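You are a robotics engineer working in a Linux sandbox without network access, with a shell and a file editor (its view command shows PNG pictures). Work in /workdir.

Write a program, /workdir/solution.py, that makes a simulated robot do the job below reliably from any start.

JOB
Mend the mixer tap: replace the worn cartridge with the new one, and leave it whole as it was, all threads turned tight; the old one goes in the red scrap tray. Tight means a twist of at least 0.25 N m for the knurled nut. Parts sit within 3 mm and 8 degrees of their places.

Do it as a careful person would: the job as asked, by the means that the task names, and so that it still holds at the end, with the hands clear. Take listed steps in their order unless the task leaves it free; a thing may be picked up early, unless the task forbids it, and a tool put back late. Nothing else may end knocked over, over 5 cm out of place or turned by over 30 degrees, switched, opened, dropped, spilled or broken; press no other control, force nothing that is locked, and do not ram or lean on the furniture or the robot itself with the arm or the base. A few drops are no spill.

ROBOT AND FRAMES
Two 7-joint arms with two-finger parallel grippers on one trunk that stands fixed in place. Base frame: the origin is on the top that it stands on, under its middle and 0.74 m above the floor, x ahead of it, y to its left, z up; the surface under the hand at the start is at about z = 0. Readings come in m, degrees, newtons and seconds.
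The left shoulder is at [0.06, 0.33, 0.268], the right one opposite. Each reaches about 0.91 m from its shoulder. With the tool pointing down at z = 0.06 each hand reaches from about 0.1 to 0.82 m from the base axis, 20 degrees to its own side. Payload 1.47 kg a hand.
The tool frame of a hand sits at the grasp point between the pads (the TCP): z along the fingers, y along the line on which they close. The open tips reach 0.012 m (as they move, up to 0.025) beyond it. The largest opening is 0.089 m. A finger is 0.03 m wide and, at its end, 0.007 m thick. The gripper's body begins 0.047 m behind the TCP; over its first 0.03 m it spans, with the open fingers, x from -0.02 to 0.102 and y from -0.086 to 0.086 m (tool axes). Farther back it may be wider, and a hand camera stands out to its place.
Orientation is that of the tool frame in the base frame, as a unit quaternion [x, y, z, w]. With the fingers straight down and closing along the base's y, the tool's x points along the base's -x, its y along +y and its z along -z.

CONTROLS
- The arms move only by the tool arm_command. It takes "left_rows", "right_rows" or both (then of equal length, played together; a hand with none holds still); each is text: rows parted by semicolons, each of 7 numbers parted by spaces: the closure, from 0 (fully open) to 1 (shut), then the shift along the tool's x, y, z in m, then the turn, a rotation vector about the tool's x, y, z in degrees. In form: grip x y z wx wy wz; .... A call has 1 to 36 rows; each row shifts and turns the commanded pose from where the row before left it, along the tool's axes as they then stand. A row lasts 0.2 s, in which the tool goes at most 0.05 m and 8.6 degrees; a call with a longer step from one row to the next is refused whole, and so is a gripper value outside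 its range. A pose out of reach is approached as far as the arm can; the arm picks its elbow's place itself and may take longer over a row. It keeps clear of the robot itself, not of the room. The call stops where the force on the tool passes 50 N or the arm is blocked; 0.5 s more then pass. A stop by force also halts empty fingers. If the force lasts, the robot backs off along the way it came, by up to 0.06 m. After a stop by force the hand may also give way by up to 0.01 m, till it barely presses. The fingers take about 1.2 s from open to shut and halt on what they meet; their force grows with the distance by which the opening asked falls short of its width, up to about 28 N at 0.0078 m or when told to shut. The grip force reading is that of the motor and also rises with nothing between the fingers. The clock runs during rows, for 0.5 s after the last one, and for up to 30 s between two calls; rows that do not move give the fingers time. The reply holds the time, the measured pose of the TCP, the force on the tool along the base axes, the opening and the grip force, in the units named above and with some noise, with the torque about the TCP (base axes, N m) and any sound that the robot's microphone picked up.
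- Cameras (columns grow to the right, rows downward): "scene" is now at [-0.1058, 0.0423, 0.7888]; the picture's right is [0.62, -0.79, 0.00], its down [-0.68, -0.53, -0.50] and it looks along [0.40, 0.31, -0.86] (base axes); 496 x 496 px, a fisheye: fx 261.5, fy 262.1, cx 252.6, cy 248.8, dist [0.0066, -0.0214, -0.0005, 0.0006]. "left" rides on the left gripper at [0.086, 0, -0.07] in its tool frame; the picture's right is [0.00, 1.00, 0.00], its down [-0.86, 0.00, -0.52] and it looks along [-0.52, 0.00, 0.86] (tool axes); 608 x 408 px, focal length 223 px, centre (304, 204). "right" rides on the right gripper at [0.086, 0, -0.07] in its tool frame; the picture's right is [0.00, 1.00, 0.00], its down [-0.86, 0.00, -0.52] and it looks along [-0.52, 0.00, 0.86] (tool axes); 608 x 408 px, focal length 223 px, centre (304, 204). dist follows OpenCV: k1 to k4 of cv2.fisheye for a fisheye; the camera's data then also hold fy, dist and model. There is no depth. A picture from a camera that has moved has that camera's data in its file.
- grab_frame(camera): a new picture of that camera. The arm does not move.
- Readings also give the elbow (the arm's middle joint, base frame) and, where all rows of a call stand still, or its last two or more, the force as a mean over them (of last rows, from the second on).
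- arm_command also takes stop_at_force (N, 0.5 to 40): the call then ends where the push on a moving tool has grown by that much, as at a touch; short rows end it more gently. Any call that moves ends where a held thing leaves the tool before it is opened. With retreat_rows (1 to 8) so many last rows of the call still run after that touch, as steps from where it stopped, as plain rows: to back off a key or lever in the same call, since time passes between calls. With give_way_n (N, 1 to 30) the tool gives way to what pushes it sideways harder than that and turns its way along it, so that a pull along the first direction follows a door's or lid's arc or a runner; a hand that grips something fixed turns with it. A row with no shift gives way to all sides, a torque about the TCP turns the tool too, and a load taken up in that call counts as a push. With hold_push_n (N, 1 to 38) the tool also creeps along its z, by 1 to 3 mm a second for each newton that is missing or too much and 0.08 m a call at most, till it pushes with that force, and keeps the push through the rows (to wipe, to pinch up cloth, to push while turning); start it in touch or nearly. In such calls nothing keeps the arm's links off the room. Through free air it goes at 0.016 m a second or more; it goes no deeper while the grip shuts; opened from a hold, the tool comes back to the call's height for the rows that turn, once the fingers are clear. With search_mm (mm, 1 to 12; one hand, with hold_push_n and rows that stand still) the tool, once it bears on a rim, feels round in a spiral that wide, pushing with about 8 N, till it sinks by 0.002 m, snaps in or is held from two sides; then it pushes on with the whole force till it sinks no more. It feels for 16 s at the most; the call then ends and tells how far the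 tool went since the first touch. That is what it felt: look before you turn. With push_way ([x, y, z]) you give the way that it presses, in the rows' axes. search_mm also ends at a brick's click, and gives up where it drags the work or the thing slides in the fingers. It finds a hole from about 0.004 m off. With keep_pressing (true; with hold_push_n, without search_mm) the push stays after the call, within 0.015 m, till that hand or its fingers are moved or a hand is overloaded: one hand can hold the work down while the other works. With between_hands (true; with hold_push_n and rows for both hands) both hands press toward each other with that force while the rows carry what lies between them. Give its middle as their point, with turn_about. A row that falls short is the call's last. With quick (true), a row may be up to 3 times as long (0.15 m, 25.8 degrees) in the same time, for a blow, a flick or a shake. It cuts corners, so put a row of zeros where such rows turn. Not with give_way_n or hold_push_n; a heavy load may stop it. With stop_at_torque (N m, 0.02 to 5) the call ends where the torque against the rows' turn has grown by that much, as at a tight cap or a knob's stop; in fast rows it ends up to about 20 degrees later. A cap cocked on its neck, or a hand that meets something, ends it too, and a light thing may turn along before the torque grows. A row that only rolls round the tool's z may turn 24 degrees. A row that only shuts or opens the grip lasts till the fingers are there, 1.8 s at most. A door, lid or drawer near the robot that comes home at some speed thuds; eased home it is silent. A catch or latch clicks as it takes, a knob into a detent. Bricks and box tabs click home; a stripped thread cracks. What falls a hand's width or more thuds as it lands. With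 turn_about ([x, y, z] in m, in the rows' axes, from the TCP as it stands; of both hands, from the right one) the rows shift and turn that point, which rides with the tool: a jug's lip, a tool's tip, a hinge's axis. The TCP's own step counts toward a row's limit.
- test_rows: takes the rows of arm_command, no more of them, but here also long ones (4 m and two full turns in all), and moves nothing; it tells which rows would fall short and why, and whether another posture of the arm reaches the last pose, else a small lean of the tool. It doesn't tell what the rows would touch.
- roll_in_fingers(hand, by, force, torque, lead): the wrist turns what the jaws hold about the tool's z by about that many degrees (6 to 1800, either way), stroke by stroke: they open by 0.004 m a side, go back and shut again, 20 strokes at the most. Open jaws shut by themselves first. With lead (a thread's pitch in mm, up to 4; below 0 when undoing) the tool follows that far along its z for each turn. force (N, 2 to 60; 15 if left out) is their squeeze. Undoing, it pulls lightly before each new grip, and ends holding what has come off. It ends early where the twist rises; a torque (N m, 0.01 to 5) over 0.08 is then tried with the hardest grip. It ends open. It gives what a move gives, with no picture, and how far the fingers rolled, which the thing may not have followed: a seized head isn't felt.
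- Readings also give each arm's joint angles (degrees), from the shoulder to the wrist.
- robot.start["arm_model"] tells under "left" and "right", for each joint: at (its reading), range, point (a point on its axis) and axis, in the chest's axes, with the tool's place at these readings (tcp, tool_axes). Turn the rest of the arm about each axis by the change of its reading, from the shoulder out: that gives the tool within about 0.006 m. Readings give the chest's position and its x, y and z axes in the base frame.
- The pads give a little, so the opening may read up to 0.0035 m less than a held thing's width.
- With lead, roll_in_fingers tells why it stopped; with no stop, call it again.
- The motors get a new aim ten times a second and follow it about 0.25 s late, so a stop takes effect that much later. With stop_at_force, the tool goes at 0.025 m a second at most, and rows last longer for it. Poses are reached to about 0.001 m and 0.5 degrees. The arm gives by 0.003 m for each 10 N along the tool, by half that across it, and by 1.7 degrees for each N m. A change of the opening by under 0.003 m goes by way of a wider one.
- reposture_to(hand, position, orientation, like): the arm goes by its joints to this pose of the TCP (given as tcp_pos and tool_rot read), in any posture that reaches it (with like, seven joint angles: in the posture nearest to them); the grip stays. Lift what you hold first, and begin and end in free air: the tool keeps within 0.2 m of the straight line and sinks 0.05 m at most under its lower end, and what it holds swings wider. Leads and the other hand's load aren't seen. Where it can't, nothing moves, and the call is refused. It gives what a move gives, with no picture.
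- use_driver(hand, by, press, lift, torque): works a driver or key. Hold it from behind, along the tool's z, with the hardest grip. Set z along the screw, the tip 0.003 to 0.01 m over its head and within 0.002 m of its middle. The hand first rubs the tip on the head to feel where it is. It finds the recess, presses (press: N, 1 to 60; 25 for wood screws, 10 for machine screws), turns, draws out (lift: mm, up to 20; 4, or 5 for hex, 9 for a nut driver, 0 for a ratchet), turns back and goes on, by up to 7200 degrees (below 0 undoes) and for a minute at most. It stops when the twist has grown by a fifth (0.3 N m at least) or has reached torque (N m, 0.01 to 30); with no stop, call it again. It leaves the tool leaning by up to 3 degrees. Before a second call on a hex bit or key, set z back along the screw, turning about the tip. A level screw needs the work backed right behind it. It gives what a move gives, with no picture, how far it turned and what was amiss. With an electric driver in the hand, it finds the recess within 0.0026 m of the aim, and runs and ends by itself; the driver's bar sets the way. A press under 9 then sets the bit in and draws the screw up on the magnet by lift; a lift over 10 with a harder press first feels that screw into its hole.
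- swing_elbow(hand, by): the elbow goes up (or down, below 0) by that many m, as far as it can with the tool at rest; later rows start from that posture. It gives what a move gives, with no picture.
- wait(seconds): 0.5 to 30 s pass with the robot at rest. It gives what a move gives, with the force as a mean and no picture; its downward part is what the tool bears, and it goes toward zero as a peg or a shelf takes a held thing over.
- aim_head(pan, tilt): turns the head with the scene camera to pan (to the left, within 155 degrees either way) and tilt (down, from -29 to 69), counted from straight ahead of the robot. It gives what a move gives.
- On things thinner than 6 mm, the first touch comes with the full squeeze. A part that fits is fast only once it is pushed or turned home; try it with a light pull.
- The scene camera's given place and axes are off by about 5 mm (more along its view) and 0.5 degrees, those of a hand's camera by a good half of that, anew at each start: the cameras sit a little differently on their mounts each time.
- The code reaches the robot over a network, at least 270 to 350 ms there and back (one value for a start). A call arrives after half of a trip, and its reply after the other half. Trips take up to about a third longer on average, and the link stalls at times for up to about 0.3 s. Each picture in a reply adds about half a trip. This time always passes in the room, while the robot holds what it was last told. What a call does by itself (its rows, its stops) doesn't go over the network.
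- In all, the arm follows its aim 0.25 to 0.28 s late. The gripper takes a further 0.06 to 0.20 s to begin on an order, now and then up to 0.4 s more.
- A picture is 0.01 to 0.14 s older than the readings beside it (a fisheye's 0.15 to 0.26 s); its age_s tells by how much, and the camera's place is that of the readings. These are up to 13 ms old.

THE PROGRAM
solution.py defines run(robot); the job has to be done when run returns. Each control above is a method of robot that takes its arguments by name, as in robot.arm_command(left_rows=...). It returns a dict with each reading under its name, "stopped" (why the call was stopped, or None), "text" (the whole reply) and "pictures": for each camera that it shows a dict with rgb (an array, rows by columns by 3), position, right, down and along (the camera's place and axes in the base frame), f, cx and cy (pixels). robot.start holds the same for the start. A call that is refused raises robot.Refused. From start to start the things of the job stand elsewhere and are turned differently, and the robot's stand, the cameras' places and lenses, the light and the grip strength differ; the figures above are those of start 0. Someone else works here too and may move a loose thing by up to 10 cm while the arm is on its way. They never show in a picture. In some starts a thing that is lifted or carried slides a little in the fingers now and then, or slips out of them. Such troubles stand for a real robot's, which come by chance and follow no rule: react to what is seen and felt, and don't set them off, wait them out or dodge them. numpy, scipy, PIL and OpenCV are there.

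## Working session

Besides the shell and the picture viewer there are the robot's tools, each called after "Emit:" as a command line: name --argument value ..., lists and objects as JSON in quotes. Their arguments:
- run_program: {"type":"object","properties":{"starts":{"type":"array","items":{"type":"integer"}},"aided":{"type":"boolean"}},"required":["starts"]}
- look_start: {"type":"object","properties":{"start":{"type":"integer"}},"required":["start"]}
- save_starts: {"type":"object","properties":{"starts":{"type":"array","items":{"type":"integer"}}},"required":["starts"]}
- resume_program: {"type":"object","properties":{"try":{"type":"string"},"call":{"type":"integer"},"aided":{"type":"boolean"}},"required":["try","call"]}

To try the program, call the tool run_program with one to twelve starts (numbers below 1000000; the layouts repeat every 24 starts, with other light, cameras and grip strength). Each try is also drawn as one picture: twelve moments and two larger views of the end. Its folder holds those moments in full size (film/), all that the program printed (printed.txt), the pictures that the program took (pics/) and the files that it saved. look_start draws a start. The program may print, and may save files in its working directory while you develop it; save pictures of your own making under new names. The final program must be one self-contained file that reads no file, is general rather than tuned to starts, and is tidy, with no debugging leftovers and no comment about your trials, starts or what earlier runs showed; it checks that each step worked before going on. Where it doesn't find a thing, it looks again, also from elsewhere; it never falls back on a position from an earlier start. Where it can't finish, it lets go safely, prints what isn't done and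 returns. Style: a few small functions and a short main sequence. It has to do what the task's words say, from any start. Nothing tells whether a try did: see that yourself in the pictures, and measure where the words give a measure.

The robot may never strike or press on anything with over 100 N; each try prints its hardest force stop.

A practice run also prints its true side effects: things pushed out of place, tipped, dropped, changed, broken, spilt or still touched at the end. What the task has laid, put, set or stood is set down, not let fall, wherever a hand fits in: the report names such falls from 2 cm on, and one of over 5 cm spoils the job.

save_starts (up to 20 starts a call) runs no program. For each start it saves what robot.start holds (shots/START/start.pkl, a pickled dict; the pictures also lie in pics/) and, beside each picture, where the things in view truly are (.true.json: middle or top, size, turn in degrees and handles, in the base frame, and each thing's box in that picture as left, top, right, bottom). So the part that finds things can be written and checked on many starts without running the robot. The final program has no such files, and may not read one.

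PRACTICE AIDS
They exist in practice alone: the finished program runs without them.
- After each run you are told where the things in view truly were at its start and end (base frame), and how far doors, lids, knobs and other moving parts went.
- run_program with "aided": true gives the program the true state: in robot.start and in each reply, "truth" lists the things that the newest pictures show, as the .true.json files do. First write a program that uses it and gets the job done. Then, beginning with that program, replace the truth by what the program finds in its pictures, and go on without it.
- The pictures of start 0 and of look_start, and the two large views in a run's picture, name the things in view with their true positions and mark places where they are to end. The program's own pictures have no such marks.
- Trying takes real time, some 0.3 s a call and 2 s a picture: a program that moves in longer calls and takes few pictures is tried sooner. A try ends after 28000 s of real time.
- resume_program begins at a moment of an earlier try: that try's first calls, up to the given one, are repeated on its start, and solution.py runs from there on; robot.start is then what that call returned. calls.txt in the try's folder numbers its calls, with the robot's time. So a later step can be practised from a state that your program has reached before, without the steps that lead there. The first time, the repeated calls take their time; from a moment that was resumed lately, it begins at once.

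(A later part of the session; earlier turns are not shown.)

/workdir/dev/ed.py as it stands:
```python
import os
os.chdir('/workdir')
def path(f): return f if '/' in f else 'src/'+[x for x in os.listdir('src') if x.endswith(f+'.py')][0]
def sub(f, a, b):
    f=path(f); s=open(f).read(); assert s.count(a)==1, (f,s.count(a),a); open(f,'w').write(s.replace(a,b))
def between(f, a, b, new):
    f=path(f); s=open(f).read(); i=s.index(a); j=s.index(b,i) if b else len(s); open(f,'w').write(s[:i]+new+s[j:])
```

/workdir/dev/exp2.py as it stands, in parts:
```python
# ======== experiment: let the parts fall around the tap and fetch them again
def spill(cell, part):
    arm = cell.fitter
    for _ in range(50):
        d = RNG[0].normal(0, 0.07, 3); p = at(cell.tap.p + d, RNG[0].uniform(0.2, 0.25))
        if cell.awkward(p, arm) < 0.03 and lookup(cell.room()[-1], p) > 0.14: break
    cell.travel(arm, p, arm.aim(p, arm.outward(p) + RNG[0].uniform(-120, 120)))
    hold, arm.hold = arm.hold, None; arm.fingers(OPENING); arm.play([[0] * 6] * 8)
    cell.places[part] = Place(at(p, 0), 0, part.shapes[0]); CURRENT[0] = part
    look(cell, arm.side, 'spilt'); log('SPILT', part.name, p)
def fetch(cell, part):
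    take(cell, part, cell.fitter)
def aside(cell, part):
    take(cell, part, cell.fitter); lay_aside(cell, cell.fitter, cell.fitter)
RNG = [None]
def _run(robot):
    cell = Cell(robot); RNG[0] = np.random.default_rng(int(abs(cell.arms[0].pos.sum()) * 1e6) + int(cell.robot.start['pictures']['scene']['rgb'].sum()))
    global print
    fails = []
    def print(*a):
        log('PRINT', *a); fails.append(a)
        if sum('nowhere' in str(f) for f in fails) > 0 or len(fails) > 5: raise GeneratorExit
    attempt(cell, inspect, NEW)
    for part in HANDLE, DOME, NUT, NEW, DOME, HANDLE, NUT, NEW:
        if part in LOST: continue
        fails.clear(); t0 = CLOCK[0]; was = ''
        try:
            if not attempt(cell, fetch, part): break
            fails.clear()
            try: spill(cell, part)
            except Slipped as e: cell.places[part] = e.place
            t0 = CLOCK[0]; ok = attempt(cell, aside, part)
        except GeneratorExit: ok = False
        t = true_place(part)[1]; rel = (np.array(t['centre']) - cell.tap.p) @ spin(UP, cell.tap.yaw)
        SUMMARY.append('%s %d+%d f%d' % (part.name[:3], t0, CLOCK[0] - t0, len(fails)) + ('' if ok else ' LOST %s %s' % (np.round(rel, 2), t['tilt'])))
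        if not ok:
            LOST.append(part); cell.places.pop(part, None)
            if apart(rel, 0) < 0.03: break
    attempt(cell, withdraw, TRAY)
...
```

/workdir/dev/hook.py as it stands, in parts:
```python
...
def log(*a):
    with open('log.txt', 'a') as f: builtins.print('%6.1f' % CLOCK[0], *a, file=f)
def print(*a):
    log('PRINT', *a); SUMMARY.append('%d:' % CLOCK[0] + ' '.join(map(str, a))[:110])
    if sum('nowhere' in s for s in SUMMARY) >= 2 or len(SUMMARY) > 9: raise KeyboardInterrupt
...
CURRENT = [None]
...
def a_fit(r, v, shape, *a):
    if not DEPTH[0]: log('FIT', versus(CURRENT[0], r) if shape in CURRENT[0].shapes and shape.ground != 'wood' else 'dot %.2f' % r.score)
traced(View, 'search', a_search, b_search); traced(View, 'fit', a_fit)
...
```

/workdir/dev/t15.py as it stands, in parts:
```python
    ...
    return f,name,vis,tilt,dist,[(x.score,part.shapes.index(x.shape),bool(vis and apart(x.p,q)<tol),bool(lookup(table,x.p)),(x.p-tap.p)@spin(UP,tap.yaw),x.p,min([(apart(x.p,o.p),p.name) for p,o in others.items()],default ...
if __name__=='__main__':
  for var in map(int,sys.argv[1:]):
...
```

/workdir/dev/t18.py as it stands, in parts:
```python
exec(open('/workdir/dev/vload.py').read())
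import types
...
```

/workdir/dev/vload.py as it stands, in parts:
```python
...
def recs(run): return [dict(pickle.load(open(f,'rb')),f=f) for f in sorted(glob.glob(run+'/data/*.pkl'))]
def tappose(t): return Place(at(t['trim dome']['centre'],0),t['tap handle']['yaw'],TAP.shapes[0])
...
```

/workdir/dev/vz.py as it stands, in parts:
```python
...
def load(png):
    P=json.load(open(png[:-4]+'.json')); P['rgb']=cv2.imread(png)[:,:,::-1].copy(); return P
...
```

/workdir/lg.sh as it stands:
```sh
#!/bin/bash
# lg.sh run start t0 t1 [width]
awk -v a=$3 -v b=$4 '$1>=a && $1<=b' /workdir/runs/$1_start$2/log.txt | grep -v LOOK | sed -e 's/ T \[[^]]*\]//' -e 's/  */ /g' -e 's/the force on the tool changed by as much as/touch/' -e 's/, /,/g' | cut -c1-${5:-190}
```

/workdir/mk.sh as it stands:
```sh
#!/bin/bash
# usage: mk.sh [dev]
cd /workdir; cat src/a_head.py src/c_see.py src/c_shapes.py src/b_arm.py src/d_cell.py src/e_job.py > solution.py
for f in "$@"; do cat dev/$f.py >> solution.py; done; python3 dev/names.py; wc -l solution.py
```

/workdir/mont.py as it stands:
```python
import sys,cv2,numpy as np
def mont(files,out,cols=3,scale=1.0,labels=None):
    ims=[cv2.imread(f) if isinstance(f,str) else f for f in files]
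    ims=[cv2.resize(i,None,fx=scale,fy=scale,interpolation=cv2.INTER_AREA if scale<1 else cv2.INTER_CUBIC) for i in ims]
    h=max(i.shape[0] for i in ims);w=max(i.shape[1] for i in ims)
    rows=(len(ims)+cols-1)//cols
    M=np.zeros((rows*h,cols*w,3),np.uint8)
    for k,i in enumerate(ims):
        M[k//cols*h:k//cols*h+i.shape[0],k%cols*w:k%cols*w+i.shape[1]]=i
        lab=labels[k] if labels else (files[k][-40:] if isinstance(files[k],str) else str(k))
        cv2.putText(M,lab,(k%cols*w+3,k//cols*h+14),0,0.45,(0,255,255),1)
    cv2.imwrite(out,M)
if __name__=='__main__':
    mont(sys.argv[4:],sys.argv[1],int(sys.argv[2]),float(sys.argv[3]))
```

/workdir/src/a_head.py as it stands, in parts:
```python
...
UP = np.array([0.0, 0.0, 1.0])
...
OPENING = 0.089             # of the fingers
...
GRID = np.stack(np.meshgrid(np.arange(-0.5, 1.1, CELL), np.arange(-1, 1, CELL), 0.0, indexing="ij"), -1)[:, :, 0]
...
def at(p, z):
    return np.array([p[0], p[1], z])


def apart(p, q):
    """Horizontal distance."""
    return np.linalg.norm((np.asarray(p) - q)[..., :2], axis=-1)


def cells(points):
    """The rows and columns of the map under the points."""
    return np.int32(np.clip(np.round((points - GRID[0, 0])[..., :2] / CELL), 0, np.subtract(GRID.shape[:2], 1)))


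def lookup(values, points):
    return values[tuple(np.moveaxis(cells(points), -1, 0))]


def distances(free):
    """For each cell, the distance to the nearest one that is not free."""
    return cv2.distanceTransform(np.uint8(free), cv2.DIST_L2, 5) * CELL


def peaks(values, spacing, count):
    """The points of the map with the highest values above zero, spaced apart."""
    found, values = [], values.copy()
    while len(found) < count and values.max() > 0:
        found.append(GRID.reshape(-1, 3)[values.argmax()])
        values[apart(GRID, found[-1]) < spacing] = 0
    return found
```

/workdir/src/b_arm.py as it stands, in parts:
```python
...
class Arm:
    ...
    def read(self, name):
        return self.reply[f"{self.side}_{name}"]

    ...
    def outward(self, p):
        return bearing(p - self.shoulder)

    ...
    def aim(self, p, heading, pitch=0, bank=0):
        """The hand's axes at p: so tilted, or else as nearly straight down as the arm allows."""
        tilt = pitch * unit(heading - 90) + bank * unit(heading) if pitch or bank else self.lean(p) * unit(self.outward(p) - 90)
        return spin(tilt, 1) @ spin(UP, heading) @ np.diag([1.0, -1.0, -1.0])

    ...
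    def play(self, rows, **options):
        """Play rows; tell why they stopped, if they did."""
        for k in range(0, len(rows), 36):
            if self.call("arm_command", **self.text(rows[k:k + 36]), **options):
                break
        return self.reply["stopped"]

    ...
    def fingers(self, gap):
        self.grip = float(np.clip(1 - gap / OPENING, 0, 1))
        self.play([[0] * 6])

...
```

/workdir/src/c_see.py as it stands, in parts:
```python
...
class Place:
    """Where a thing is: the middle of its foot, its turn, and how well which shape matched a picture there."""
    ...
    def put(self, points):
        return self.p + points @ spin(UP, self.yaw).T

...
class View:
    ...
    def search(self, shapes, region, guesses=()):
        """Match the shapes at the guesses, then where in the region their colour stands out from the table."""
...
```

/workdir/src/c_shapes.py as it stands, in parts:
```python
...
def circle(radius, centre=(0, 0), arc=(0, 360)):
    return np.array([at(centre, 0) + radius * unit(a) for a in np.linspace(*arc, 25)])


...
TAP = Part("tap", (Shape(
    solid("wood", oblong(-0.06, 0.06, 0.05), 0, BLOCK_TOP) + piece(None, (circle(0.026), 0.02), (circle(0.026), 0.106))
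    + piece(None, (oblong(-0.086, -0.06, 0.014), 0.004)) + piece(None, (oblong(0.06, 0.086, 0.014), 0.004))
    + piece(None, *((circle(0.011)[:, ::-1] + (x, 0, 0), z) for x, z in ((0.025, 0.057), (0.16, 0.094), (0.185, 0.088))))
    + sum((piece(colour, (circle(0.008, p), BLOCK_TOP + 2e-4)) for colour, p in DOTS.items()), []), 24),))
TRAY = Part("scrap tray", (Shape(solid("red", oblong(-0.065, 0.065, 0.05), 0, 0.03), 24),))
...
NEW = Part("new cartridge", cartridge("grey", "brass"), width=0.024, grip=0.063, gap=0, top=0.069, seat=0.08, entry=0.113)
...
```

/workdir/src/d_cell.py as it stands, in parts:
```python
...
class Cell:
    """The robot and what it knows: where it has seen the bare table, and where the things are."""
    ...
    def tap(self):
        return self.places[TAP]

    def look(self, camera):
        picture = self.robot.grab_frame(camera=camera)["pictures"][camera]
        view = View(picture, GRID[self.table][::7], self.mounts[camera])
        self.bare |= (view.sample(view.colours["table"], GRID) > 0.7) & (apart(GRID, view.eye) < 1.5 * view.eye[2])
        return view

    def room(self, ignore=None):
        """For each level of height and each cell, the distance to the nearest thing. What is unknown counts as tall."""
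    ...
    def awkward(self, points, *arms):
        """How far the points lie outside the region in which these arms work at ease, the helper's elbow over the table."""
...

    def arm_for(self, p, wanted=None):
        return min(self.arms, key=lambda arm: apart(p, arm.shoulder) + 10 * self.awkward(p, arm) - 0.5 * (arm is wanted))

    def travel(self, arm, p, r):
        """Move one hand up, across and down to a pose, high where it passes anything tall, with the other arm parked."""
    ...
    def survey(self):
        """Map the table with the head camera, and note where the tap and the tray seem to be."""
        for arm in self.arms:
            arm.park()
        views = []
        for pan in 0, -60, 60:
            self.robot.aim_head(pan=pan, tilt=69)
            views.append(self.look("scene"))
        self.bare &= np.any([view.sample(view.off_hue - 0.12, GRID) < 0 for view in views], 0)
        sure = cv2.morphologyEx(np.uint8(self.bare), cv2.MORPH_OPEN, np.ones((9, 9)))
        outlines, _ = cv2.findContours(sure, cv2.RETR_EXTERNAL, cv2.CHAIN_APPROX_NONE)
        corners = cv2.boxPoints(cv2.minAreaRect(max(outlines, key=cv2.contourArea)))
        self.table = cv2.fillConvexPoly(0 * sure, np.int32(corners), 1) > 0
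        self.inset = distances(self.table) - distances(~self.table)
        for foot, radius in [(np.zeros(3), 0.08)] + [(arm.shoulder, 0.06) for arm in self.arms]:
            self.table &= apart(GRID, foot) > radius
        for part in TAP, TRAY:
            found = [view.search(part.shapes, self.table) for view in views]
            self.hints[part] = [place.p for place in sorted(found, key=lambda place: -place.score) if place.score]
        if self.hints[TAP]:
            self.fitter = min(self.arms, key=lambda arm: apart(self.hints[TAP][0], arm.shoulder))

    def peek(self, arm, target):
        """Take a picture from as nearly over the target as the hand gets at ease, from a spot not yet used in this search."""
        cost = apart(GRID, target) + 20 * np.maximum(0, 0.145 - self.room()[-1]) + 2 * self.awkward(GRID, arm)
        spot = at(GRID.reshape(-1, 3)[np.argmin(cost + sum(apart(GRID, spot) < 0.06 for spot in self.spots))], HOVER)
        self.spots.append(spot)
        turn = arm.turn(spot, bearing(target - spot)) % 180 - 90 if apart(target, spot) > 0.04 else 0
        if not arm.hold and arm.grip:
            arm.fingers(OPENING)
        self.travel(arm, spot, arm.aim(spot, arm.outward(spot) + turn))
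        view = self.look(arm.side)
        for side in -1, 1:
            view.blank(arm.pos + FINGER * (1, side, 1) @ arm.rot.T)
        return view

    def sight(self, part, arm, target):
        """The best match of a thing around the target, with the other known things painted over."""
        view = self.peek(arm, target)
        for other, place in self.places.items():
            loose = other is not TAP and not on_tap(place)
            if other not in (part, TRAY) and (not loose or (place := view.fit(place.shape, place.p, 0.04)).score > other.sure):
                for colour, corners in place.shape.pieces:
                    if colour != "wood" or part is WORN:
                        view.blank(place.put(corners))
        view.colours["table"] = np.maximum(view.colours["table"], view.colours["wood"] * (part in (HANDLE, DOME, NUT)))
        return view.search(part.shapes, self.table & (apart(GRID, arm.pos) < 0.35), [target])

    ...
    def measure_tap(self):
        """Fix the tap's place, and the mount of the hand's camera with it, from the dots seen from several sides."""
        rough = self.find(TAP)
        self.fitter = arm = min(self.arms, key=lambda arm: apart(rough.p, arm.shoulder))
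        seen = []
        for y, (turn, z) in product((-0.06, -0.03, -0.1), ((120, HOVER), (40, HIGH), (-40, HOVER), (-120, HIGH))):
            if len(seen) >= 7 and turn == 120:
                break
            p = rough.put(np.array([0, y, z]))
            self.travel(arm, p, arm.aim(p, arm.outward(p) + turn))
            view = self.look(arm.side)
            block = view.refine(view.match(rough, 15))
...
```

Emit:
run_program --starts '[1,4,8,10,12,14,17,20,2,11]' --aided true

```text
start 1: the program ran to its end; ended at 1055 s after 496 calls; force stops 0; side effects: none; picture: runs/029_start1/film.png
truly, at the start (base frame, m): new cartridge middle [0.654, 0.209, 0.035], turned -145.0 degrees; tap handle middle [0.548, 0.065, 0.15], turned -180.0 degrees; trim dome middle [0.58, 0.065, 0.117], turned 180.0 degrees; scrap top [0.02, 0.195, 0.004], turned 176.0 degrees; leaflet middle [0.606, -0.14, 0.133], turned -160.0 degrees
truly, at the end (base frame, m): tap handle middle [0.548, 0.066, 0.15], turned 179.0 degrees; trim dome middle [0.58, 0.065, 0.117], turned 120.0 degrees; worn cartridge middle [0.021, 0.203, 0.039], turned 153.0 degrees; scrap top [0.02, 0.195, 0.004], turned 176.0 degrees
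['tap err [ 0.4 -0.2] 0.3', '147:remove handle!', '539:fit knurled nut!', '573:fit knurled nut!', '841:fit handle!', '908:fit handle!', '1054:The tap is mended.'] cpu 88 t 1054

start 4: the program ran to its end; ended at 861 s after 400 calls; force stops 0; side effects: none; picture: runs/029_start4/film.png
truly, at the start (base frame, m): new cartridge middle [0.307, -0.24, 0.035], turned -2.0 degrees; tap handle middle [0.165, -0.148, 0.15], turned 90.0 degrees; trim dome middle [0.165, -0.18, 0.117], turned 90.0 degrees; scrap top [0.295, 0.38, 0.004], turned 86.0 degrees
truly, at the end (base frame, m): tap handle middle [0.165, -0.148, 0.15], turned 90.0 degrees; trim dome middle [0.165, -0.18, 0.117], turned 85.0 degrees; worn cartridge middle [0.299, 0.383, 0.039], turned 30.0 degrees; scrap top [0.295, 0.38, 0.004], turned 86.0 degrees
['tap err [-0.6  0. ] 0.0', '775:the handle is not where it was', '860:The tap is mended.'] cpu 71 t 860

start 8: the program ran to its end; ended at 994 s after 483 calls; force stops 0; side effects: none; picture: runs/029_start8/film.png
truly, at the start (base frame, m): new cartridge middle [0.17, 0.006, 0.035], turned -15.0 degrees; tap handle middle [0.274, -0.224, 0.15], turned -45.0 degrees; trim dome middle [0.251, -0.202, 0.117], turned -45.0 degrees; scrap top [0.555, -0.69, 0.004], turned -49.0 degrees; leaflet middle [0.425, 0.023, 0.133], turned -40.0 degrees
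truly, at the end (base frame, m): tap handle middle [0.275, -0.224, 0.15], turned -44.0 degrees; trim dome middle [0.251, -0.202, 0.117], turned 150.0 degrees; worn cartridge middle [0.556, -0.689, 0.039], turned -96.0 degrees; scrap top [0.555, -0.69, 0.004], turned -49.0 degrees
['tap err [0.4 0.6] 0.1', '169:remove trim dome!', '289:remove knurled nut!', '451:fit new !', '993:The tap is mended.'] cpu 64 t 993

start 10: the program ran to its end; ended at 1025 s after 498 calls; force stops 0; side effects: none; picture: runs/029_start10/film.png
truly, at the start (base frame, m): new cartridge middle [0.118, -0.082, 0.035], turned 143.0 degrees; tap handle middle [0.115, 0.102, 0.15], turned 90.0 degrees; trim dome middle [0.115, 0.07, 0.117], turned 90.0 degrees
truly, at the end (base frame, m): tap handle middle [0.116, 0.102, 0.15], turned 88.0 degrees; trim dome middle [0.115, 0.07, 0.117], turned 0.0 degrees
['tap err [-0.7 -0.7] 0.0', '115:the handle does not come to stand', '165:remove trim dome!', '399 REFUSED', '399 REFUSED', '399 REFUSED', '508:scrap worn !', '552:scrap worn !', '717:the knurled nut is not where it was', '1025:The tap is mended.'] cpu 78 t 1025

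start 12: the program ran to its end; ended at 991 s after 474 calls; force stops 0; side effects: none; picture: runs/029_start12/film.png
truly, at the start (base frame, m): new cartridge middle [0.072, -0.09, 0.035], turned 177.0 degrees; tap handle middle [0.235, -0.152, 0.15], turned -90.0 degrees; trim dome middle [0.235, -0.12, 0.117], turned -90.0 degrees; leaflet middle [0.544, -0.181, 0.133], turned -70.0 degrees
truly, at the end (base frame, m): tap handle middle [0.236, -0.152, 0.15], turned -90.0 degrees; trim dome middle [0.235, -0.12, 0.117], turned -140.0 degrees; worn cartridge middle [0.105, -0.678, 0.039], turned -127.0 degrees; scrap top [0.105, -0.68, 0.004], turned -94.0 degrees
['tap err [1.2 0. ] -0.0', '328:remove knurled nut!', '508:fit knurled nut!', '708:fit trim dome!', '832:fit handle!', '991:The tap is mended.'] cpu 67 t 991

start 14: the program ran to its end; ended at 1138 s after 551 calls; force stops 0; side effects: none; picture: runs/029_start14/film.png
truly, at the start (base frame, m): new cartridge middle [0.184, -0.313, 0.035], turned -112.0 degrees; tap handle middle [0.115, -0.098, 0.15], turned 90.0 degrees; trim dome middle [0.115, -0.13, 0.117], turned 90.0 degrees
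truly, at the end (base frame, m): new cartridge middle [0.115, -0.13, 0.114], turned 92.0 degrees; tap handle middle [0.114, -0.098, 0.15], turned 92.0 degrees; knurled nut middle [0.115, -0.13, 0.113], turned -81.0 degrees; trim dome middle [0.115, -0.13, 0.117], turned -117.0 degrees; worn cartridge middle [0.245, 0.434, 0.039], turned -153.0 degrees; scrap top [0.245, 0.43, 0.004], turned 86.0 degrees
['tap err [-0.5 -0.3] -0.3', '389:the worn cartridge is not where it was', '652:fit knurled nut!', '766:fit knurled nut!', '813:fit knurled nut!', '1005:fit trim dome!', '1137:The tap is mended.'] cpu 71 t 1137

start 17: the program ran to its end; ended at 819 s after 366 calls; force stops 0; side effects: none; picture: runs/029_start17/film.png
truly, at the start (base frame, m): new cartridge middle [0.317, 0.132, 0.035], turned 178.0 degrees; tap handle middle [0.165, 0.152, 0.15], turned 90.0 degrees; trim dome middle [0.165, 0.12, 0.117], turned 90.0 degrees; scrap top [0.295, 0.68, 0.004], turned 86.0 degrees; red scrap tray middle [0.295, 0.68, 0.015], turned 86.0 degrees
truly, at the end (base frame, m): tap handle middle [0.164, 0.152, 0.15], turned 90.0 degrees; trim dome middle [0.165, 0.12, 0.117], turned 88.0 degrees
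['tap err [0.  0.7] -0.2', '255:remove knurled nut!', '300:scrap worn !', '818:The tap is mended.'] cpu 53 t 818

start 20: the program ran to its end; ended at 736 s after 330 calls; force stops 0; side effects: none; picture: runs/029_start20/film.png
truly, at the start (base frame, m): new cartridge middle [0.311, 0.219, 0.035], turned 67.0 degrees; tap handle middle [0.185, -0.002, 0.15], turned -90.0 degrees; trim dome middle [0.185, 0.03, 0.117], turned -90.0 degrees; leaflet middle [0.533, 0.043, 0.133], turned -109.0 degrees
truly, at the end (base frame, m): new cartridge middle [0.311, 0.219, 0.035], turned 67.0 degrees; tap handle middle [0.216, 0.422, 0.012], turned -176.0 degrees; knurled nut middle [0.328, 0.344, 0.008], turned -19.0 degrees; trim dome middle [0.328, 0.087, 0.014], turned 81.0 degrees; worn cartridge middle [0.185, 0.03, 0.114], turned -90.0 degrees; scrap top [0.055, -0.53, 0.004], turned -94.0 degrees
['tap err [ 1.  -0.5] -0.2', '137:remove handle!', '185:remove trim dome!', '509:the scrap tray is nowhere to be seen', '735:the scrap tray is nowhere to be seen', 'ABORT'] cpu 107 t 735

start 2: the program ran to its end; ended at 914 s after 437 calls; force stops 0; side effects: none; picture: runs/029_start2/film.png
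truly, at the start (base frame, m): new cartridge middle [0.534, 0.164, 0.035], turned -47.0 degrees; tap handle middle [0.548, 0.065, 0.15], turned 180.0 degrees; trim dome middle [0.58, 0.065, 0.117], turned 180.0 degrees; scrap top [0.02, 0.195, 0.004], turned 176.0 degrees; leaflet middle [0.581, -0.182, 0.133], turned 162.0 degrees
truly, at the end (base frame, m): tap handle middle [0.548, 0.065, 0.15], turned 179.0 degrees; trim dome middle [0.58, 0.065, 0.117], turned -143.0 degrees; worn cartridge middle [0.034, 0.204, 0.021], turned 89.0 degrees; scrap top [0.02, 0.195, 0.004], turned 176.0 degrees
['tap err [ 0.5 -0.4] -0.1', '126:the handle does not come to stand', '184:remove trim dome!', '298:remove knurled nut!', '349:scrap worn !', '460:fit new !', '913:The tap is mended.'] cpu 60 t 913

start 11: the program ran to its end; ended at 967 s after 453 calls; force stops 0; side effects: none; picture: runs/029_start11/film.png
truly, at the start (base frame, m): new cartridge middle [0.126, 0.066, 0.035], turned 99.0 degrees; tap handle middle [0.235, -0.152, 0.15], turned -90.0 degrees; trim dome middle [0.235, -0.12, 0.117], turned -90.0 degrees; scrap top [0.105, -0.68, 0.004], turned -94.0 degrees; leaflet middle [0.535, -0.245, 0.133], turned -78.0 degrees
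truly, at the end (base frame, m): tap handle middle [0.236, -0.152, 0.15], turned -89.0 degrees; trim dome middle [0.235, -0.12, 0.117], turned -142.0 degrees; worn cartridge middle [0.092, -0.691, 0.022], turned 128.0 degrees; scrap top [0.105, -0.68, 0.004], turned -94.0 degrees
['tap err [1.1 0.3] 0.1', '109:remove handle!', '277:remove knurled nut!', '320:scrap worn !', '369:the fingers did not get the worn cartridge', '440:scrap worn !', '454 REFUSED', '966:The tap is mended.'] cpu 79 t 966
```

```bash
cd /workdir && grep -E "SEARCH scrap|reposture|REFUSED|short" runs/029_start20/log.txt | awk '$1<30 || ($1>330 && $1<420)' | sed 's/  */ /g' | cut -c1-120 | head -30;  ./lg.sh 029 10 95 135; ./lg.sh 029 2 105 145
```

```text
 3.5 reposture_to l [0.3247, 0.0303, 0.3502] h -48.4 lean 0.1 F [-0.2, 0.1, 0.0] T [-0.02, -0.02, 0.0] w 0.0889 J [ 46 -
 7.0 reposture_to l [0.1391, 0.241, 1.1277] h -48.7 lean 175.2 F [0.1, 0.3, -0.5] T [0.02, 0.0, 0.0] w 0.0889 J [ 48 -8 
 12.1 reposture_to r [0.4545, -0.2616, 0.3507] h 9.9 lean 0.3 F [-0.6, 0.8, 0.7] T [-0.02, -0.01, -0.03] w 0.0889 J [ 10
 15.6 reposture_to r [0.1779, -0.3093, 1.128] h 9.9 lean 174.8 F [-0.2, -0.4, 0.1] T [0.03, -0.03, 0.0] w 0.0889 J [ 12 
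 23.1 SEARCH scrap tray score 0.10 shape 0 at [ 0.0102 -0.5361 0. ] err [-44.8 -6.1] yaw -164.8
 23.1 SEARCH scrap tray score 0.21 shape 0 at [ 0.0501 -0.5288 0. ] err [-4.9 1.2] yaw -179.3
 23.1 SEARCH scrap tray score 0.13 shape 0 at [ 0.0312 -0.5355 0. ] err [-23.8 -5.5] yaw -162.4
 330.9 reposture_to r [0.4239, -0.3699, 0.2296] h -68.3 lean 0.1 F [0.1, 0.0, 0.8] T [0.03, 0.03, -0.01] w 0.0889 J [ -6
 330.9 SEARCH scrap tray score 0.00 shape None at [0. 0. 0.] err [-55. 530.] yaw 94.0
 339.0 reposture_to r [0.2199, -0.0636, 0.35] h 143.9 lean 0.1 F [-0.2, 0.2, -0.3] T [-0.02, 0.02, -0.02] w 0.0889 J [ 5
 341.3 SEARCH scrap tray score 0.00 shape None at [0. 0. 0.] err [-55. 530.] yaw 94.0
 347.8 reposture_to r [0.4545, -0.2629, 0.35] h 9.4 lean 0.3 F [0.2, 0.7, 0.3] T [0.03, 0.02, -0.01] w 0.0889 J [ 11 -15
 351.3 reposture_to r [0.1778, -0.3094, 1.1284] h 9.6 lean 175.1 F [-0.7, -0.6, -0.3] T [0.0, -0.03, 0.0] w 0.0889 J [ 0
 354.7 reposture_to l [0.3247, 0.0309, 0.3492] h -48.5 lean 0.2 F [0.6, 0.0, 1.1] T [-0.07, 0.07, 0.0] w 0.0887 J [ 48 -
 357.6 reposture_to l [0.2921, -0.2255, 0.35] h -16.4 lean 0.3 F [-0.4, 0.2, 0.2] T [0.0, -0.02, 0.02] w 0.0887 J [66 29
 359.9 SEARCH scrap tray score 0.06 shape 0 at [ 0.1054 -0.5187 0. ] err [50.4 11.3] yaw -94.0
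 368.7 reposture_to l [0.3253, 0.03, 0.3505] h -48.5 lean 0.2 F [0.8, -0.6, 2.0] T [0.01, 0.03, 0.03] w 0.0887 J [ 50 -1
 372.4 reposture_to l [0.1394, 0.2398, 1.1282] h -48.5 lean 175.0 F [0.0, -0.4, 0.6] T [0.0, -0.01, -0.03] w 0.0887 J [ 
 376.0 reposture_to r [0.4543, -0.2629, 0.35] h 10.1 lean 0.1 F [0.1, 0.0, -0.8] T [0.02, 0.03, 0.03] w 0.0889 J [ 10 -1
 378.4 reposture_to r [0.2314, -0.0041, 0.3502] h 131.2 lean 0.0 F [0.9, -0.2, -1.0] T [0.0, 0.02, -0.02] w 0.0889 J [ 6
 380.7 SEARCH scrap tray score 0.01 shape 0 at [-0.0236 -0.2301 0. ] err [-78.6 299.9] yaw 141.3
 387.0 reposture_to r [0.4542, -0.2621, 0.3502] h 9.5 lean 0.2 F [0.0, -0.1, 0.2] T [0.0, 0.0, -0.04] w 0.0889 J [ 10 -1
 390.5 reposture_to r [0.1782, -0.3092, 1.1275] h 10.1 lean 175.0 F [0.5, 0.0, -0.2] T [0.01, 0.0, 0.0] w 0.0889 J [ 3 -
 393.8 reposture_to l [0.3248, 0.0297, 0.3509] h -48.5 lean 0.3 F [1.1, -0.2, 0.7] T [0.0, -0.01, -0.01] w 0.0887 J [ 48
 397.2 reposture_to l [0.3402, -0.2619, 0.3501] h 17.3 lean 9.0 F [-0.1, -0.2, -0.4] T [0.01, 0.01, -0.03] w 0.0887 J [6
 399.5 SEARCH scrap tray score 0.01 shape 0 at [ 0.4097 -0.2959 0. ] err [354.7 234.1] yaw 157.8
 404.8 reposture_to l [0.2498, -0.1234, 0.23] h -76.5 lean 0.2 F [0.4, -0.9, 0.0] T [0.01, 0.0, 0.0] w 0.0887 J [ 62 3 5
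 404.8 SEARCH scrap tray score 0.02 shape 0 at [ 0.1223 -0.1039 0. ] err [ 67.3 426.1] yaw 86.0
 409.8 reposture_to l [0.2446, -0.1835, 0.2292] h 209.8 lean 0.2 F [-0.2, 0.3, 0.4] T [-0.03, -0.05, 0.03] w 0.0887 J [ 
 409.8 SEARCH scrap tray score 0.01 shape 0 at [ 0.3075 -0.2067 0. ] err [252.5 323.3] yaw -157.7
 96.5 play l [0.1141,0.0693,0.1902] h -89.7 lean 0.3 F [0.7,-0.3,-0.2] w 0.0358 J [ 75 -40 2 157 1 62 -13] 
 96.5 HELD handle in tool [-2.3 0. 30.2] centre [-33.7 -0.1 10.1] yaw err -0.2 tilt 3 tilt (0,0)
 98.9 play l [0.1145,0.0699,0.2301] h -89.6 lean 0.3 F [0.7,0.5,-0.8] w 0.0358 J [ 76 -42 1 152 1 70 -12] 
 100.8 reposture_to l [0.2628,-0.0761,0.2299] h -63.6 lean 0.3 F [-0.4,1.2,-0.3] w 0.0358 J [ 64 -2 -1 119 0 63 0] 
 108.4 play l [0.2618,-0.0742,0.0715] h -63.6 lean 0.4 F [-0.2,-0.6,-0.2] w 0.0358 J [ 63 11 0 131 0 37 0] 
 111.7 play l [0.2606,-0.0779,0.0255] h -63.6 lean 0.4 F [-0.1,0.4,-0.5] w 0.0358 J [ 63 18 0 132 -1 30 1] stopped in row 11 (left hand): touch 
 113.4 feel l [0.2608,-0.0782,0.0258] h -63.6 lean 0.4 F [-0.22,-0.1,-0.08] w 0.0441 J [ 63 18 0 132 -1 30 1] 
 115.3 play l [0.2608,-0.0781,0.0258] h -63.6 lean 0.4 F [0.07,-0.24,0.27] w 0.036 J [ 63 18 0 132 -1 30 1] 
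 115.3 PRINT remove handle: the handle does not come to stand
 119.3 play l [0.2623,-0.0776,0.2323] h -63.6 lean 0.4 F [-0.2,0.1,-0.7] w 0.036 J [ 61 -2 2 119 0 63 0] 
 119.3 HELD handle in tool [-1.4 0. 25.3] centre [-32.9 -0.3 8.3] yaw err -0.1 tilt 0 tilt (0,0)
 121.6 reposture_to l [0.262,-0.0767,0.2304] h 266.7 lean 0.3 F [0.6,0.2,-0.7] w 0.036 J [ 61 -2 2 119 0 63 -29] 
 129.2 play l [0.2637,-0.0764,0.0689] h 266.3 lean 0.3 F [-0.4,-0.9,-1.1] w 0.036 J [ 59 11 3 131 0 36 -30] 
 132.4 play l [0.2612,-0.0768,0.0257] h 266.3 lean 0.2 F [-1.5,0.3,0.8] w 0.036 J [ 59 17 3 132 -1 29 -28] stopped in row 11 (left hand): touch 
 133.8 play l [0.2611,-0.0768,0.0256] h 266.3 lean 0.2 F [-0.46,-0.1,0.13] w 0.0521 J [ 59 17 3 132 -1 29 -28] 
 106.6 play l [0.5819,0.0651,0.1901] h -0.1 lean 0.1 F [0.1,0.2,-0.3] w 0.0361 J [28 23 -1 91 0 64 26] 
 106.6 HELD handle in tool [-1.4 0. 29.1] centre [-32.9 0.1 9.1] yaw err -0.1 tilt 3 tilt (0,0)
 109.0 play l [0.5821,0.0651,0.23] h -0.1 lean 0.1 F [-0.3,-0.3,-0.2] w 0.0361 J [27 22 -1 87 0 70 26] 
 112.0 reposture_to l [0.2973,0.1461,0.2299] h 247.2 lean 0.2 F [0.6,-0.2,-1.0] w 0.0361 J [ 38 -34 0 147 0 67 -75] 
 119.7 play l [0.2991,0.1453,0.0699] h 247.2 lean 0.3 F [-0.3,-0.2,-0.8] w 0.0361 J [ 37 -14 0 162 0 32 -74] 
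 122.4 play l [0.2975,0.1459,0.0305] h 247.2 lean 0.3 F [-0.2,-0.4,-0.7] w 0.0361 J [ 37 -5 0 163 0 22 -74] 
 124.3 feel l [0.2974,0.1459,0.0306] h 247.7 lean 0.3 F [0.04,0.15,-0.08] w 0.0441 J [ 37 -5 0 163 0 22 -74] 
 126.0 play l [0.2975,0.1459,0.0306] h 247.7 lean 0.3 F [0.14,-0.08,-0.03] w 0.036 J [ 37 -5 0 163 0 22 -74] 
 126.0 PRINT remove handle: the handle does not come to stand
 130.0 play l [0.2996,0.1455,0.2298] h 247.6 lean 0.3 F [0.5,-0.8,-1.4] w 0.036 J [ 37 -33 0 147 0 66 -74] 
 130.0 HELD handle in tool [ 2.8 -0.6 30.8] centre [-28.7 -2.6 13.9] yaw err 3.6 tilt 0 tilt (0,0)
 134.8 reposture_to l [0.2981,0.146,0.2303] h 37.3 lean 0.3 F [0.7,0.8,-1.4] w 0.036 J [ 37 -34 0 147 0 66 74] 
 142.5 play l [0.2975,0.1461,0.0702] h 37.2 lean 0.4 F [0.2,0.0,-1.0] w 0.036 J [ 35 -15 1 162 1 32 73] 
```

```bash
cd /workdir && ./lg.sh 029 10 390 412 330; ./lg.sh 029 11 445 462 330
```

```text
 393.1 reposture_to l [0.4307,0.4809,0.3499] h 22.3 lean 0.3 F [1.6,-0.5,0.7] w 0.0891 J [-21 -15 0 112 0 82 0] 
 395.6 reposture_to l [0.3041,-0.0342,0.2294] h 270.0 lean 0.3 F [0.1,0.6,1.3] w 0.0891 J [ 53 -5 2 123 0 62 -33] 
 395.6 FIT dot 0.33
 395.6 FIT dot 0.40
 395.6 FIT dot 0.49
 395.6 FIT dot 0.48
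 395.6 SEARCH scrap tray score 0.03 shape 0 at [0.3695 0.0167 0. ] err [ 124.5 -613.3] yaw 2.6 STALE
 399.7 play l [0.3038,-0.0343,0.3515] h -89.8 lean 0.2 F [0.0,-0.8,0.0] w 0.0891 J [ 52 -7 3 105 0 82 -34] 
 399.7 REFUSED reposture_to it found no way there; nothing moved {'hand': 'left','position': [-0.18799999999999972,-0.2019999999999993,0.35],'orientation': [-0.5449135408239333,0.8384922379048737,0.0,0.0],'like': [114.98918160336753,24.880009296823054,0.0
 399.7 REFUSED reposture_to it found no way there; nothing moved {'hand': 'left','position': [-0.18799999999999972,-0.2019999999999993,0.35],'orientation': [-0.5449135408239333,0.8384922379048737,0.0,0.0],'like': [114.98918160336753,24.880009296823054,0.0
 399.7 REFUSED reposture_to it found no way there; nothing moved {'hand': 'left','position': [-0.18799999999999972,-0.2019999999999993,0.35],'orientation': [-0.5449135408239333,0.8384922379048737,0.0,0.0],'like': [114.98918160336753,24.880009296823054,0.0
 403.2 reposture_to l [0.4308,0.4824,0.3504] h 22.1 lean 0.1 F [-0.3,0.1,0.1] w 0.0891 J [-21 -14 0 112 0 82 0] 
 406.6 reposture_to l [0.1718,0.3753,1.128] h 22.2 lean 175.0 F [0.1,-0.7,-0.1] w 0.0891 J [-12 -8 -5 49 0 -35 -4] 
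 410.1 reposture_to r [0.3356,-0.041,0.3495] h 46.4 lean 0.1 F [-1.2,-0.3,-0.1] w 0.0888 J [ 44 -15 1 112 0 82 0] 
 412.0 reposture_to r [0.2855,-0.2738,0.2299] h 13.9 lean 0.2 F [0.0,0.6,-0.3] w 0.0888 J [ 13 -51 0 156 0 74 0] 
 412.0 FIT dot 0.30
 412.0 FIT dot 0.38
 412.0 FIT dot 0.00
 412.0 FIT dot 0.36
 412.0 SEARCH scrap tray score 0.02 shape 0 at [ 0.2349 -0.3129 0. ] err [ -10.1 -942.9] yaw -71.9 STALE
 447.8 reposture_to r [0.1661,-0.6344,0.3503] h -53.1 lean 0.3 F [-0.7,0.2,0.7] w 0.0884 J [-68 -30 -2 124 0 85 -16] 
 450.2 play r [0.1653,-0.6334,0.2288] h -53.0 lean 0.3 F [0.0,0.3,0.3] w 0.0884 J [-67 -29 -3 144 -2 65 -16] 
 450.2 FIT dot 0.00
 450.2 FIT dot 0.00
 450.2 FIT dot 0.00
 450.2 FIT dot 0.56
 450.2 FIT dot 0.00
 450.2 SEARCH scrap tray score 0.45 shape 0 at [ 0.1057 -0.6801 0. ] err [ 0.7 -0.1] yaw 179.3
 454.2 play r [0.165,-0.6337,0.3507] h -53.0 lean 0.3 F [0.3,0.1,0.3] w 0.0884 J [-67 -30 -2 124 -1 85 -16] 
 454.2 REFUSED reposture_to it found no way there; nothing moved {'hand': 'right','position': [0.23200000000000065,0.00200000000000089,0.35],'orientation': [0.8543081394066063,0.5197668736497377,0.0,0.0],'like': [62.63323028572616,-19.94453163329714,0.0,
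 458.2 reposture_to r [0.2313,0.0018,0.3499] h 62.7 lean 0.4 F [-0.4,0.0,1.0] w 0.0884 J [ 64 -20 -1 116 0 83 0] 
 460.5 play r [0.2317,0.0026,0.2297] h 62.7 lean 0.3 F [-0.2,-0.5,0.0] w 0.0884 J [ 63 -18 0 135 0 63 0] 
 460.5 FIT dot 0.39
 460.5 FIT dot 0.00
 460.5 FIT dot 0.46
 460.5 FIT dot 0.00
 460.5 SEARCH worn cartridge score 0.40 shape 1 at [0.1991 0.0039 0. ] err [-0.9 16.9] yaw 89.6 tilt 90
 460.5 PICK worn cartridge right
```

```bash
cd /workdir && cat > dev/t19.py <<'E'
exec(open('/workdir/dev/vload.py').read())
import types
def replay(d,n=3):
    s=int(d.split('start')[1]); st=pickle.load(open(f'shots/{s%24}/start.pkl','rb')); R=recs(d); it=iter(R)
    robot=types.SimpleNamespace(start=st,aim_head=lambda **k:None,grab_frame=lambda camera:{'pictures':{camera:next(it)['P']}})
    c=Cell(robot)
    for a in c.arms: a.park=lambda *a:None
    c.survey(); c.places[TAP]=tappose(R[5]['seen'])
    for r in R[3:n]: c.look(r['side'])
    return c,R
if __name__=='__main__':
  ims=[];names=[]
  for s in (1,4,8,10,12,14,17,20):
    c,R=replay(f'runs/029_start{s}',13); r=c.room()
    im=np.uint8(np.clip(np.dstack([r[0],r[4],r[-1]])*1200+90*(r[-1]>0)[...,None]+30*c.table[...,None],0,255))
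    for p in c.hints[TRAY]: cv2.circle(im,tuple(map(int,cells(p)[::-1])),3,(0,255,0),-1)
    cv2.circle(im,tuple(map(int,cells(c.tap.put(np.array([.56,-.13,0])))[::-1])),10,(0,0,255),1)
    ims.append(np.ascontiguousarray(im[::-1,::-1])); names.append(str(s))
  mont(ims,'v/m.png',4,1.2,names)
E
python3 dev/t19.py; grep -E "SEARCH scrap" runs/029_start{10,17,14,4}/log.txt | awk '$2>30' | sed 's/  */ /g' | cut -c1-120
```

```text
runs/029_start10/log.txt: 343.4 SEARCH scrap tray score 0.02 shape 0 at [-0.1909 -0.0018 0. ] err [-435.9 -631.8] yaw 86
runs/029_start10/log.txt: 351.6 SEARCH scrap tray score 0.03 shape 0 at [0.0132 0.2075 0. ] err [-231.8 -422.5] yaw -94.
runs/029_start10/log.txt: 355.6 SEARCH scrap tray score 0.01 shape 0 at [-0.0679 -0.1382 0. ] err [-312.9 -768.2] yaw 39
runs/029_start10/log.txt: 358.8 SEARCH scrap tray score 0.01 shape 0 at [ 0.1088 -0.2173 0. ] err [-136.2 -847.3] yaw 86
runs/029_start10/log.txt: 379.4 SEARCH scrap tray score 0.01 shape 0 at [-0.2253 -0.3035 0. ] err [-470.3 -933.5] yaw -5
runs/029_start10/log.txt: 395.6 SEARCH scrap tray score 0.03 shape 0 at [0.3695 0.0167 0. ] err [ 124.5 -613.3] yaw 2.6 
runs/029_start10/log.txt: 412.0 SEARCH scrap tray score 0.02 shape 0 at [ 0.2349 -0.3129 0. ] err [ -10.1 -942.9] yaw -7
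runs/029_start10/log.txt: 427.0 SEARCH scrap tray score 0.00 shape None at [0. 0. 0.] err [-245. -630.] yaw -86.0
runs/029_start10/log.txt: 431.2 SEARCH scrap tray score 0.03 shape 0 at [0.3544 0.2587 0. ] err [ 109.4 -371.3] yaw -84.
runs/029_start10/log.txt: 451.6 SEARCH scrap tray score 0.01 shape 0 at [-0.0947 -0.4194 0. ] err [ -339.7 -1049.4] yaw 
runs/029_start10/log.txt: 471.2 SEARCH scrap tray score 0.34 shape 0 at [0.2443 0.6324 0. ] err [-0.7 2.4] yaw -0.2
runs/029_start10/log.txt: 475.4 SEARCH scrap tray score 0.43 shape 0 at [0.2452 0.6304 0. ] err [0.2 0.4] yaw -0.2
runs/029_start10/log.txt: 514.1 SEARCH scrap tray score 0.43 shape 0 at [0.2459 0.6299 0. ] err [ 0.9 -0.1] yaw -0.2
runs/029_start10/log.txt: 561.3 SEARCH scrap tray score 0.43 shape 0 at [0.2456 0.63 0. ] err [0.6 0. ] yaw -0.2
runs/029_start10/log.txt: 597.3 SEARCH scrap tray score 0.32 shape 0 at [0.2451 0.6295 0. ] err [ 0.1 -0.5] yaw -0.7
runs/029_start10/log.txt: 619.7 SEARCH scrap tray score 0.31 shape 0 at [0.2454 0.6294 0. ] err [ 0.4 -0.6] yaw 0.2
runs/029_start17/log.txt: 264.9 SEARCH scrap tray score 0.37 shape 0 at [0.2964 0.6797 0. ] err [ 1.4 -0.3] yaw 0.2
runs/029_start17/log.txt: 273.9 SEARCH scrap tray score 0.45 shape 0 at [0.2955 0.6809 0. ] err [0.5 0.9] yaw -0.7
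runs/029_start17/log.txt: 318.4 SEARCH scrap tray score 0.46 shape 0 at [0.2959 0.6809 0. ] err [0.9 0.9] yaw -0.7
runs/029_start17/log.txt: 371.2 SEARCH scrap tray score 0.38 shape 0 at [0.2965 0.6809 0. ] err [1.5 0.9] yaw -0.2
runs/029_start17/log.txt: 397.1 SEARCH scrap tray score 0.35 shape 0 at [0.2965 0.6809 0. ] err [1.5 0.9] yaw -0.2
runs/029_start14/log.txt: 306.5 SEARCH scrap tray score 0.35 shape 0 at [0.2505 0.4253 0. ] err [ 5.5 -4.7] yaw 1.7
runs/029_start14/log.txt: 309.6 SEARCH scrap tray score 0.31 shape 0 at [0.2496 0.4247 0. ] err [ 4.6 -5.3] yaw 0.2
runs/029_start14/log.txt: 403.4 SEARCH scrap tray score 0.36 shape 0 at [0.2492 0.4302 0. ] err [4.2 0.2] yaw -2.1
runs/029_start14/log.txt: 468.8 SEARCH scrap tray score 0.33 shape 0 at [0.2488 0.4305 0. ] err [3.8 0.5] yaw -2.1
runs/029_start14/log.txt: 491.7 SEARCH scrap tray score 0.33 shape 0 at [0.2492 0.4306 0. ] err [4.2 0.6] yaw -3.0
runs/029_start4/log.txt: 318.6 SEARCH scrap tray score 0.32 shape 0 at [0.2918 0.3858 0. ] err [-3.2 5.8] yaw -0.7
runs/029_start4/log.txt: 321.7 SEARCH scrap tray score 0.38 shape 0 at [0.2903 0.3841 0. ] err [-4.7 4.1] yaw 1.2
runs/029_start4/log.txt: 423.4 SEARCH scrap tray score 0.38 shape 0 at [0.2915 0.3819 0. ] err [-3.5 1.9] yaw 0.7
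runs/029_start4/log.txt: 443.6 SEARCH scrap tray score 0.38 shape 0 at [0.2909 0.3823 0. ] err [-4.1 2.3] yaw -1.6
```

View /workdir/v/m.png

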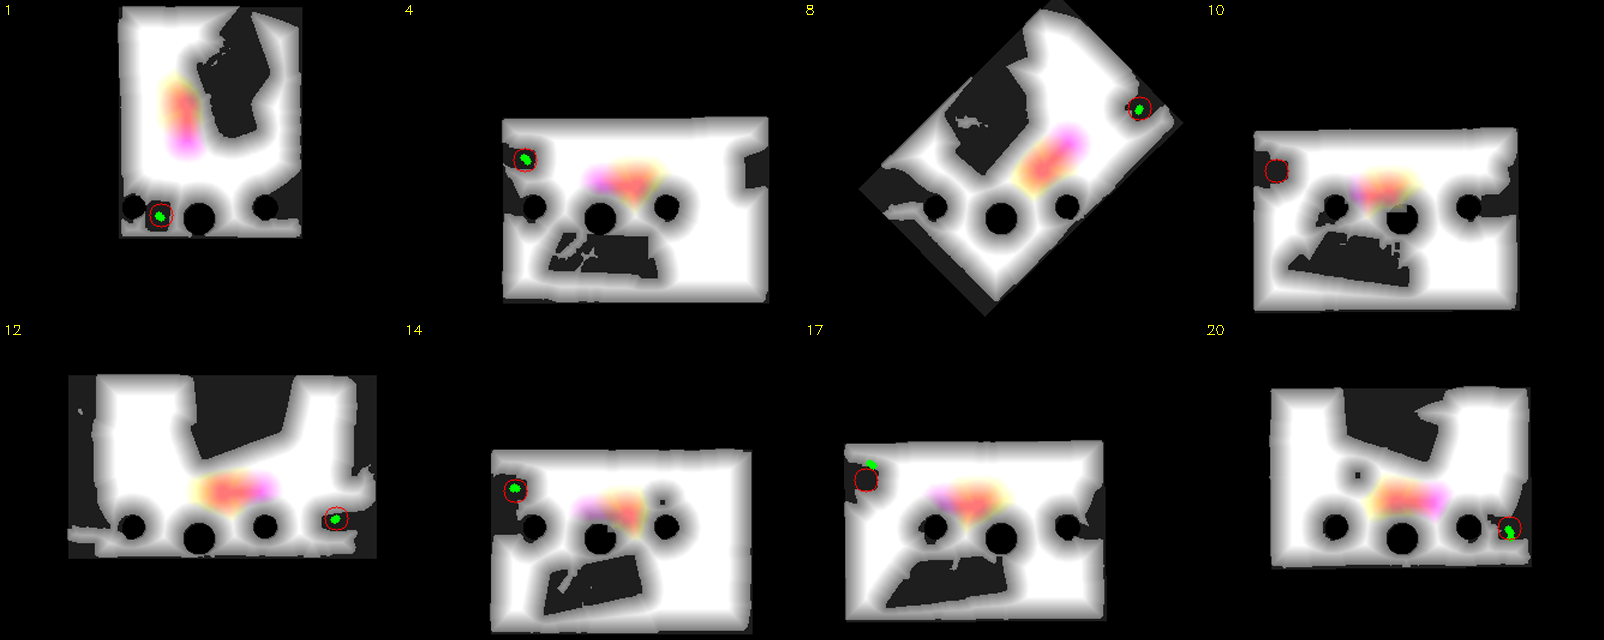

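```bash
cd /workdir && cat > /tmp/e.py <<'E'
exec(open('/workdir/dev/ed.py').read())
between('cell','        for part in TAP, TRAY:','    def peek','''        hidden = peaks(distances(self.table & ~self.bare) - 0.03, 0.25, 6)
        hidden.sort(key=lambda p: self.awkward(p, self.arm_for(p)))
        for part in TAP, TRAY:
            found = sorted((view.search(part.shapes, self.table) for view in views), key=lambda place: -place.score)
            self.hints[part] = [place.p for place in found if place.score] + hidden
        self.fitter = self.nearest(next(iter(self.hints[TAP]), UP))

''')
sub('cell','''    def arm_for(self''','''    def nearest(self, p):
        return min(self.arms, key=lambda arm: apart(p, arm.shoulder))

    def arm_for(self''')
sub('cell','self.fitter = arm = min(self.arms, key=lambda arm: apart(rough.p, arm.shoulder))','self.fitter = arm = self.nearest(rough.p)')
sub('cell','+ 2 * self.awkward(GRID, arm)','+ 4 * self.awkward(GRID, arm)')
sub('cell','self.table & (apart(GRID, arm.pos) < 0.35), [target])','self.table & ((apart(GRID, arm.pos) < 0.35) | (apart(GRID, target) < 0.15)), [target])')
E
python3 /tmp/e.py; sed -i "s/else 'dot %.2f' % r.score)/else 'other %.2f' % r.score)/" dev/hook.py; cat > /tmp/t.py <<'E'
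exec(open('/workdir/dev/t19.py').read().split("if __name__")[0])
for s in (10,17,20):
    c,R=replay(f'runs/029_start{s}'); print(s,np.round(c.hints[TRAY],2)[:,:2].tolist())
E
python3 /tmp/t.py; ./mk.sh hook exp2
```

```text
10 [[0.24, 0.54], [0.13, 0.07], [0.11, -0.48], [-0.19, 0.19], [-0.21, 0.45]]
17 [[0.37, 0.64], [0.38, 0.66], [0.24, 0.54], [0.18, 0.14], [0.12, -0.45], [-0.18, 0.09], [-0.22, 0.36]]
20 [[0.05, -0.53], [0.03, -0.54], [0.01, -0.54], [0.2, 0.02], [0.59, -0.02], [0.68, 0.22], [0.14, -0.53], [0.13, 0.52]]
unused: ['b_survey_search']
1165 solution.py
```

```bash
cd /workdir && cat > /tmp/e.py <<'E'
exec(open('/workdir/dev/ed.py').read())
f='dev/exp2.py'
between(f,'def spill','def fetch','''def spill(cell, part):
    arm = cell.fitter; base = cell.tap.p if RNG[0].random() < 0.35 else arm.pos
    for _ in range(50):
        d = RNG[0].normal(0, 0.05, 3); p = at(base + d, RNG[0].uniform(0.2, 0.26))
        if cell.awkward(p, arm) < 0.03 and lookup(cell.room()[-1], p) > 0.14: break
    cell.travel(arm, p, arm.aim(p, arm.outward(p) + RNG[0].uniform(-120, 120)))
    if apart(p, cell.tap.p) > 0.1: arm.play([[0, 0, 0, *(RNG[0].uniform(-5, 5, 2) * (1, 0.6)), 0]] * 6)
    hold, arm.hold = arm.hold, None; arm.fingers(OPENING); arm.play([[0] * 6] * 8)
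    cell.places[part] = Place(at(p, 0), 0, part.shapes[0]); CURRENT[0] = part
    look(cell, arm.side, 'spilt'); log('SPILT', part.name, p)
_press = press_home
def press_home(cell, part):
    if part is not NEW: return _press(cell, part)
''')
sub(f,'LOST.append(part); cell.places.pop(part, None)','LOST.append(part); cell.places[part] = Place(at(t["centre"], 0), t["yaw"], part.shapes[0])\n            for a in cell.arms: a.hold = None')
E
python3 /tmp/e.py; ./mk.sh hook exp2
```

```text
unused: ['b_survey_search']
1170 solution.py
```

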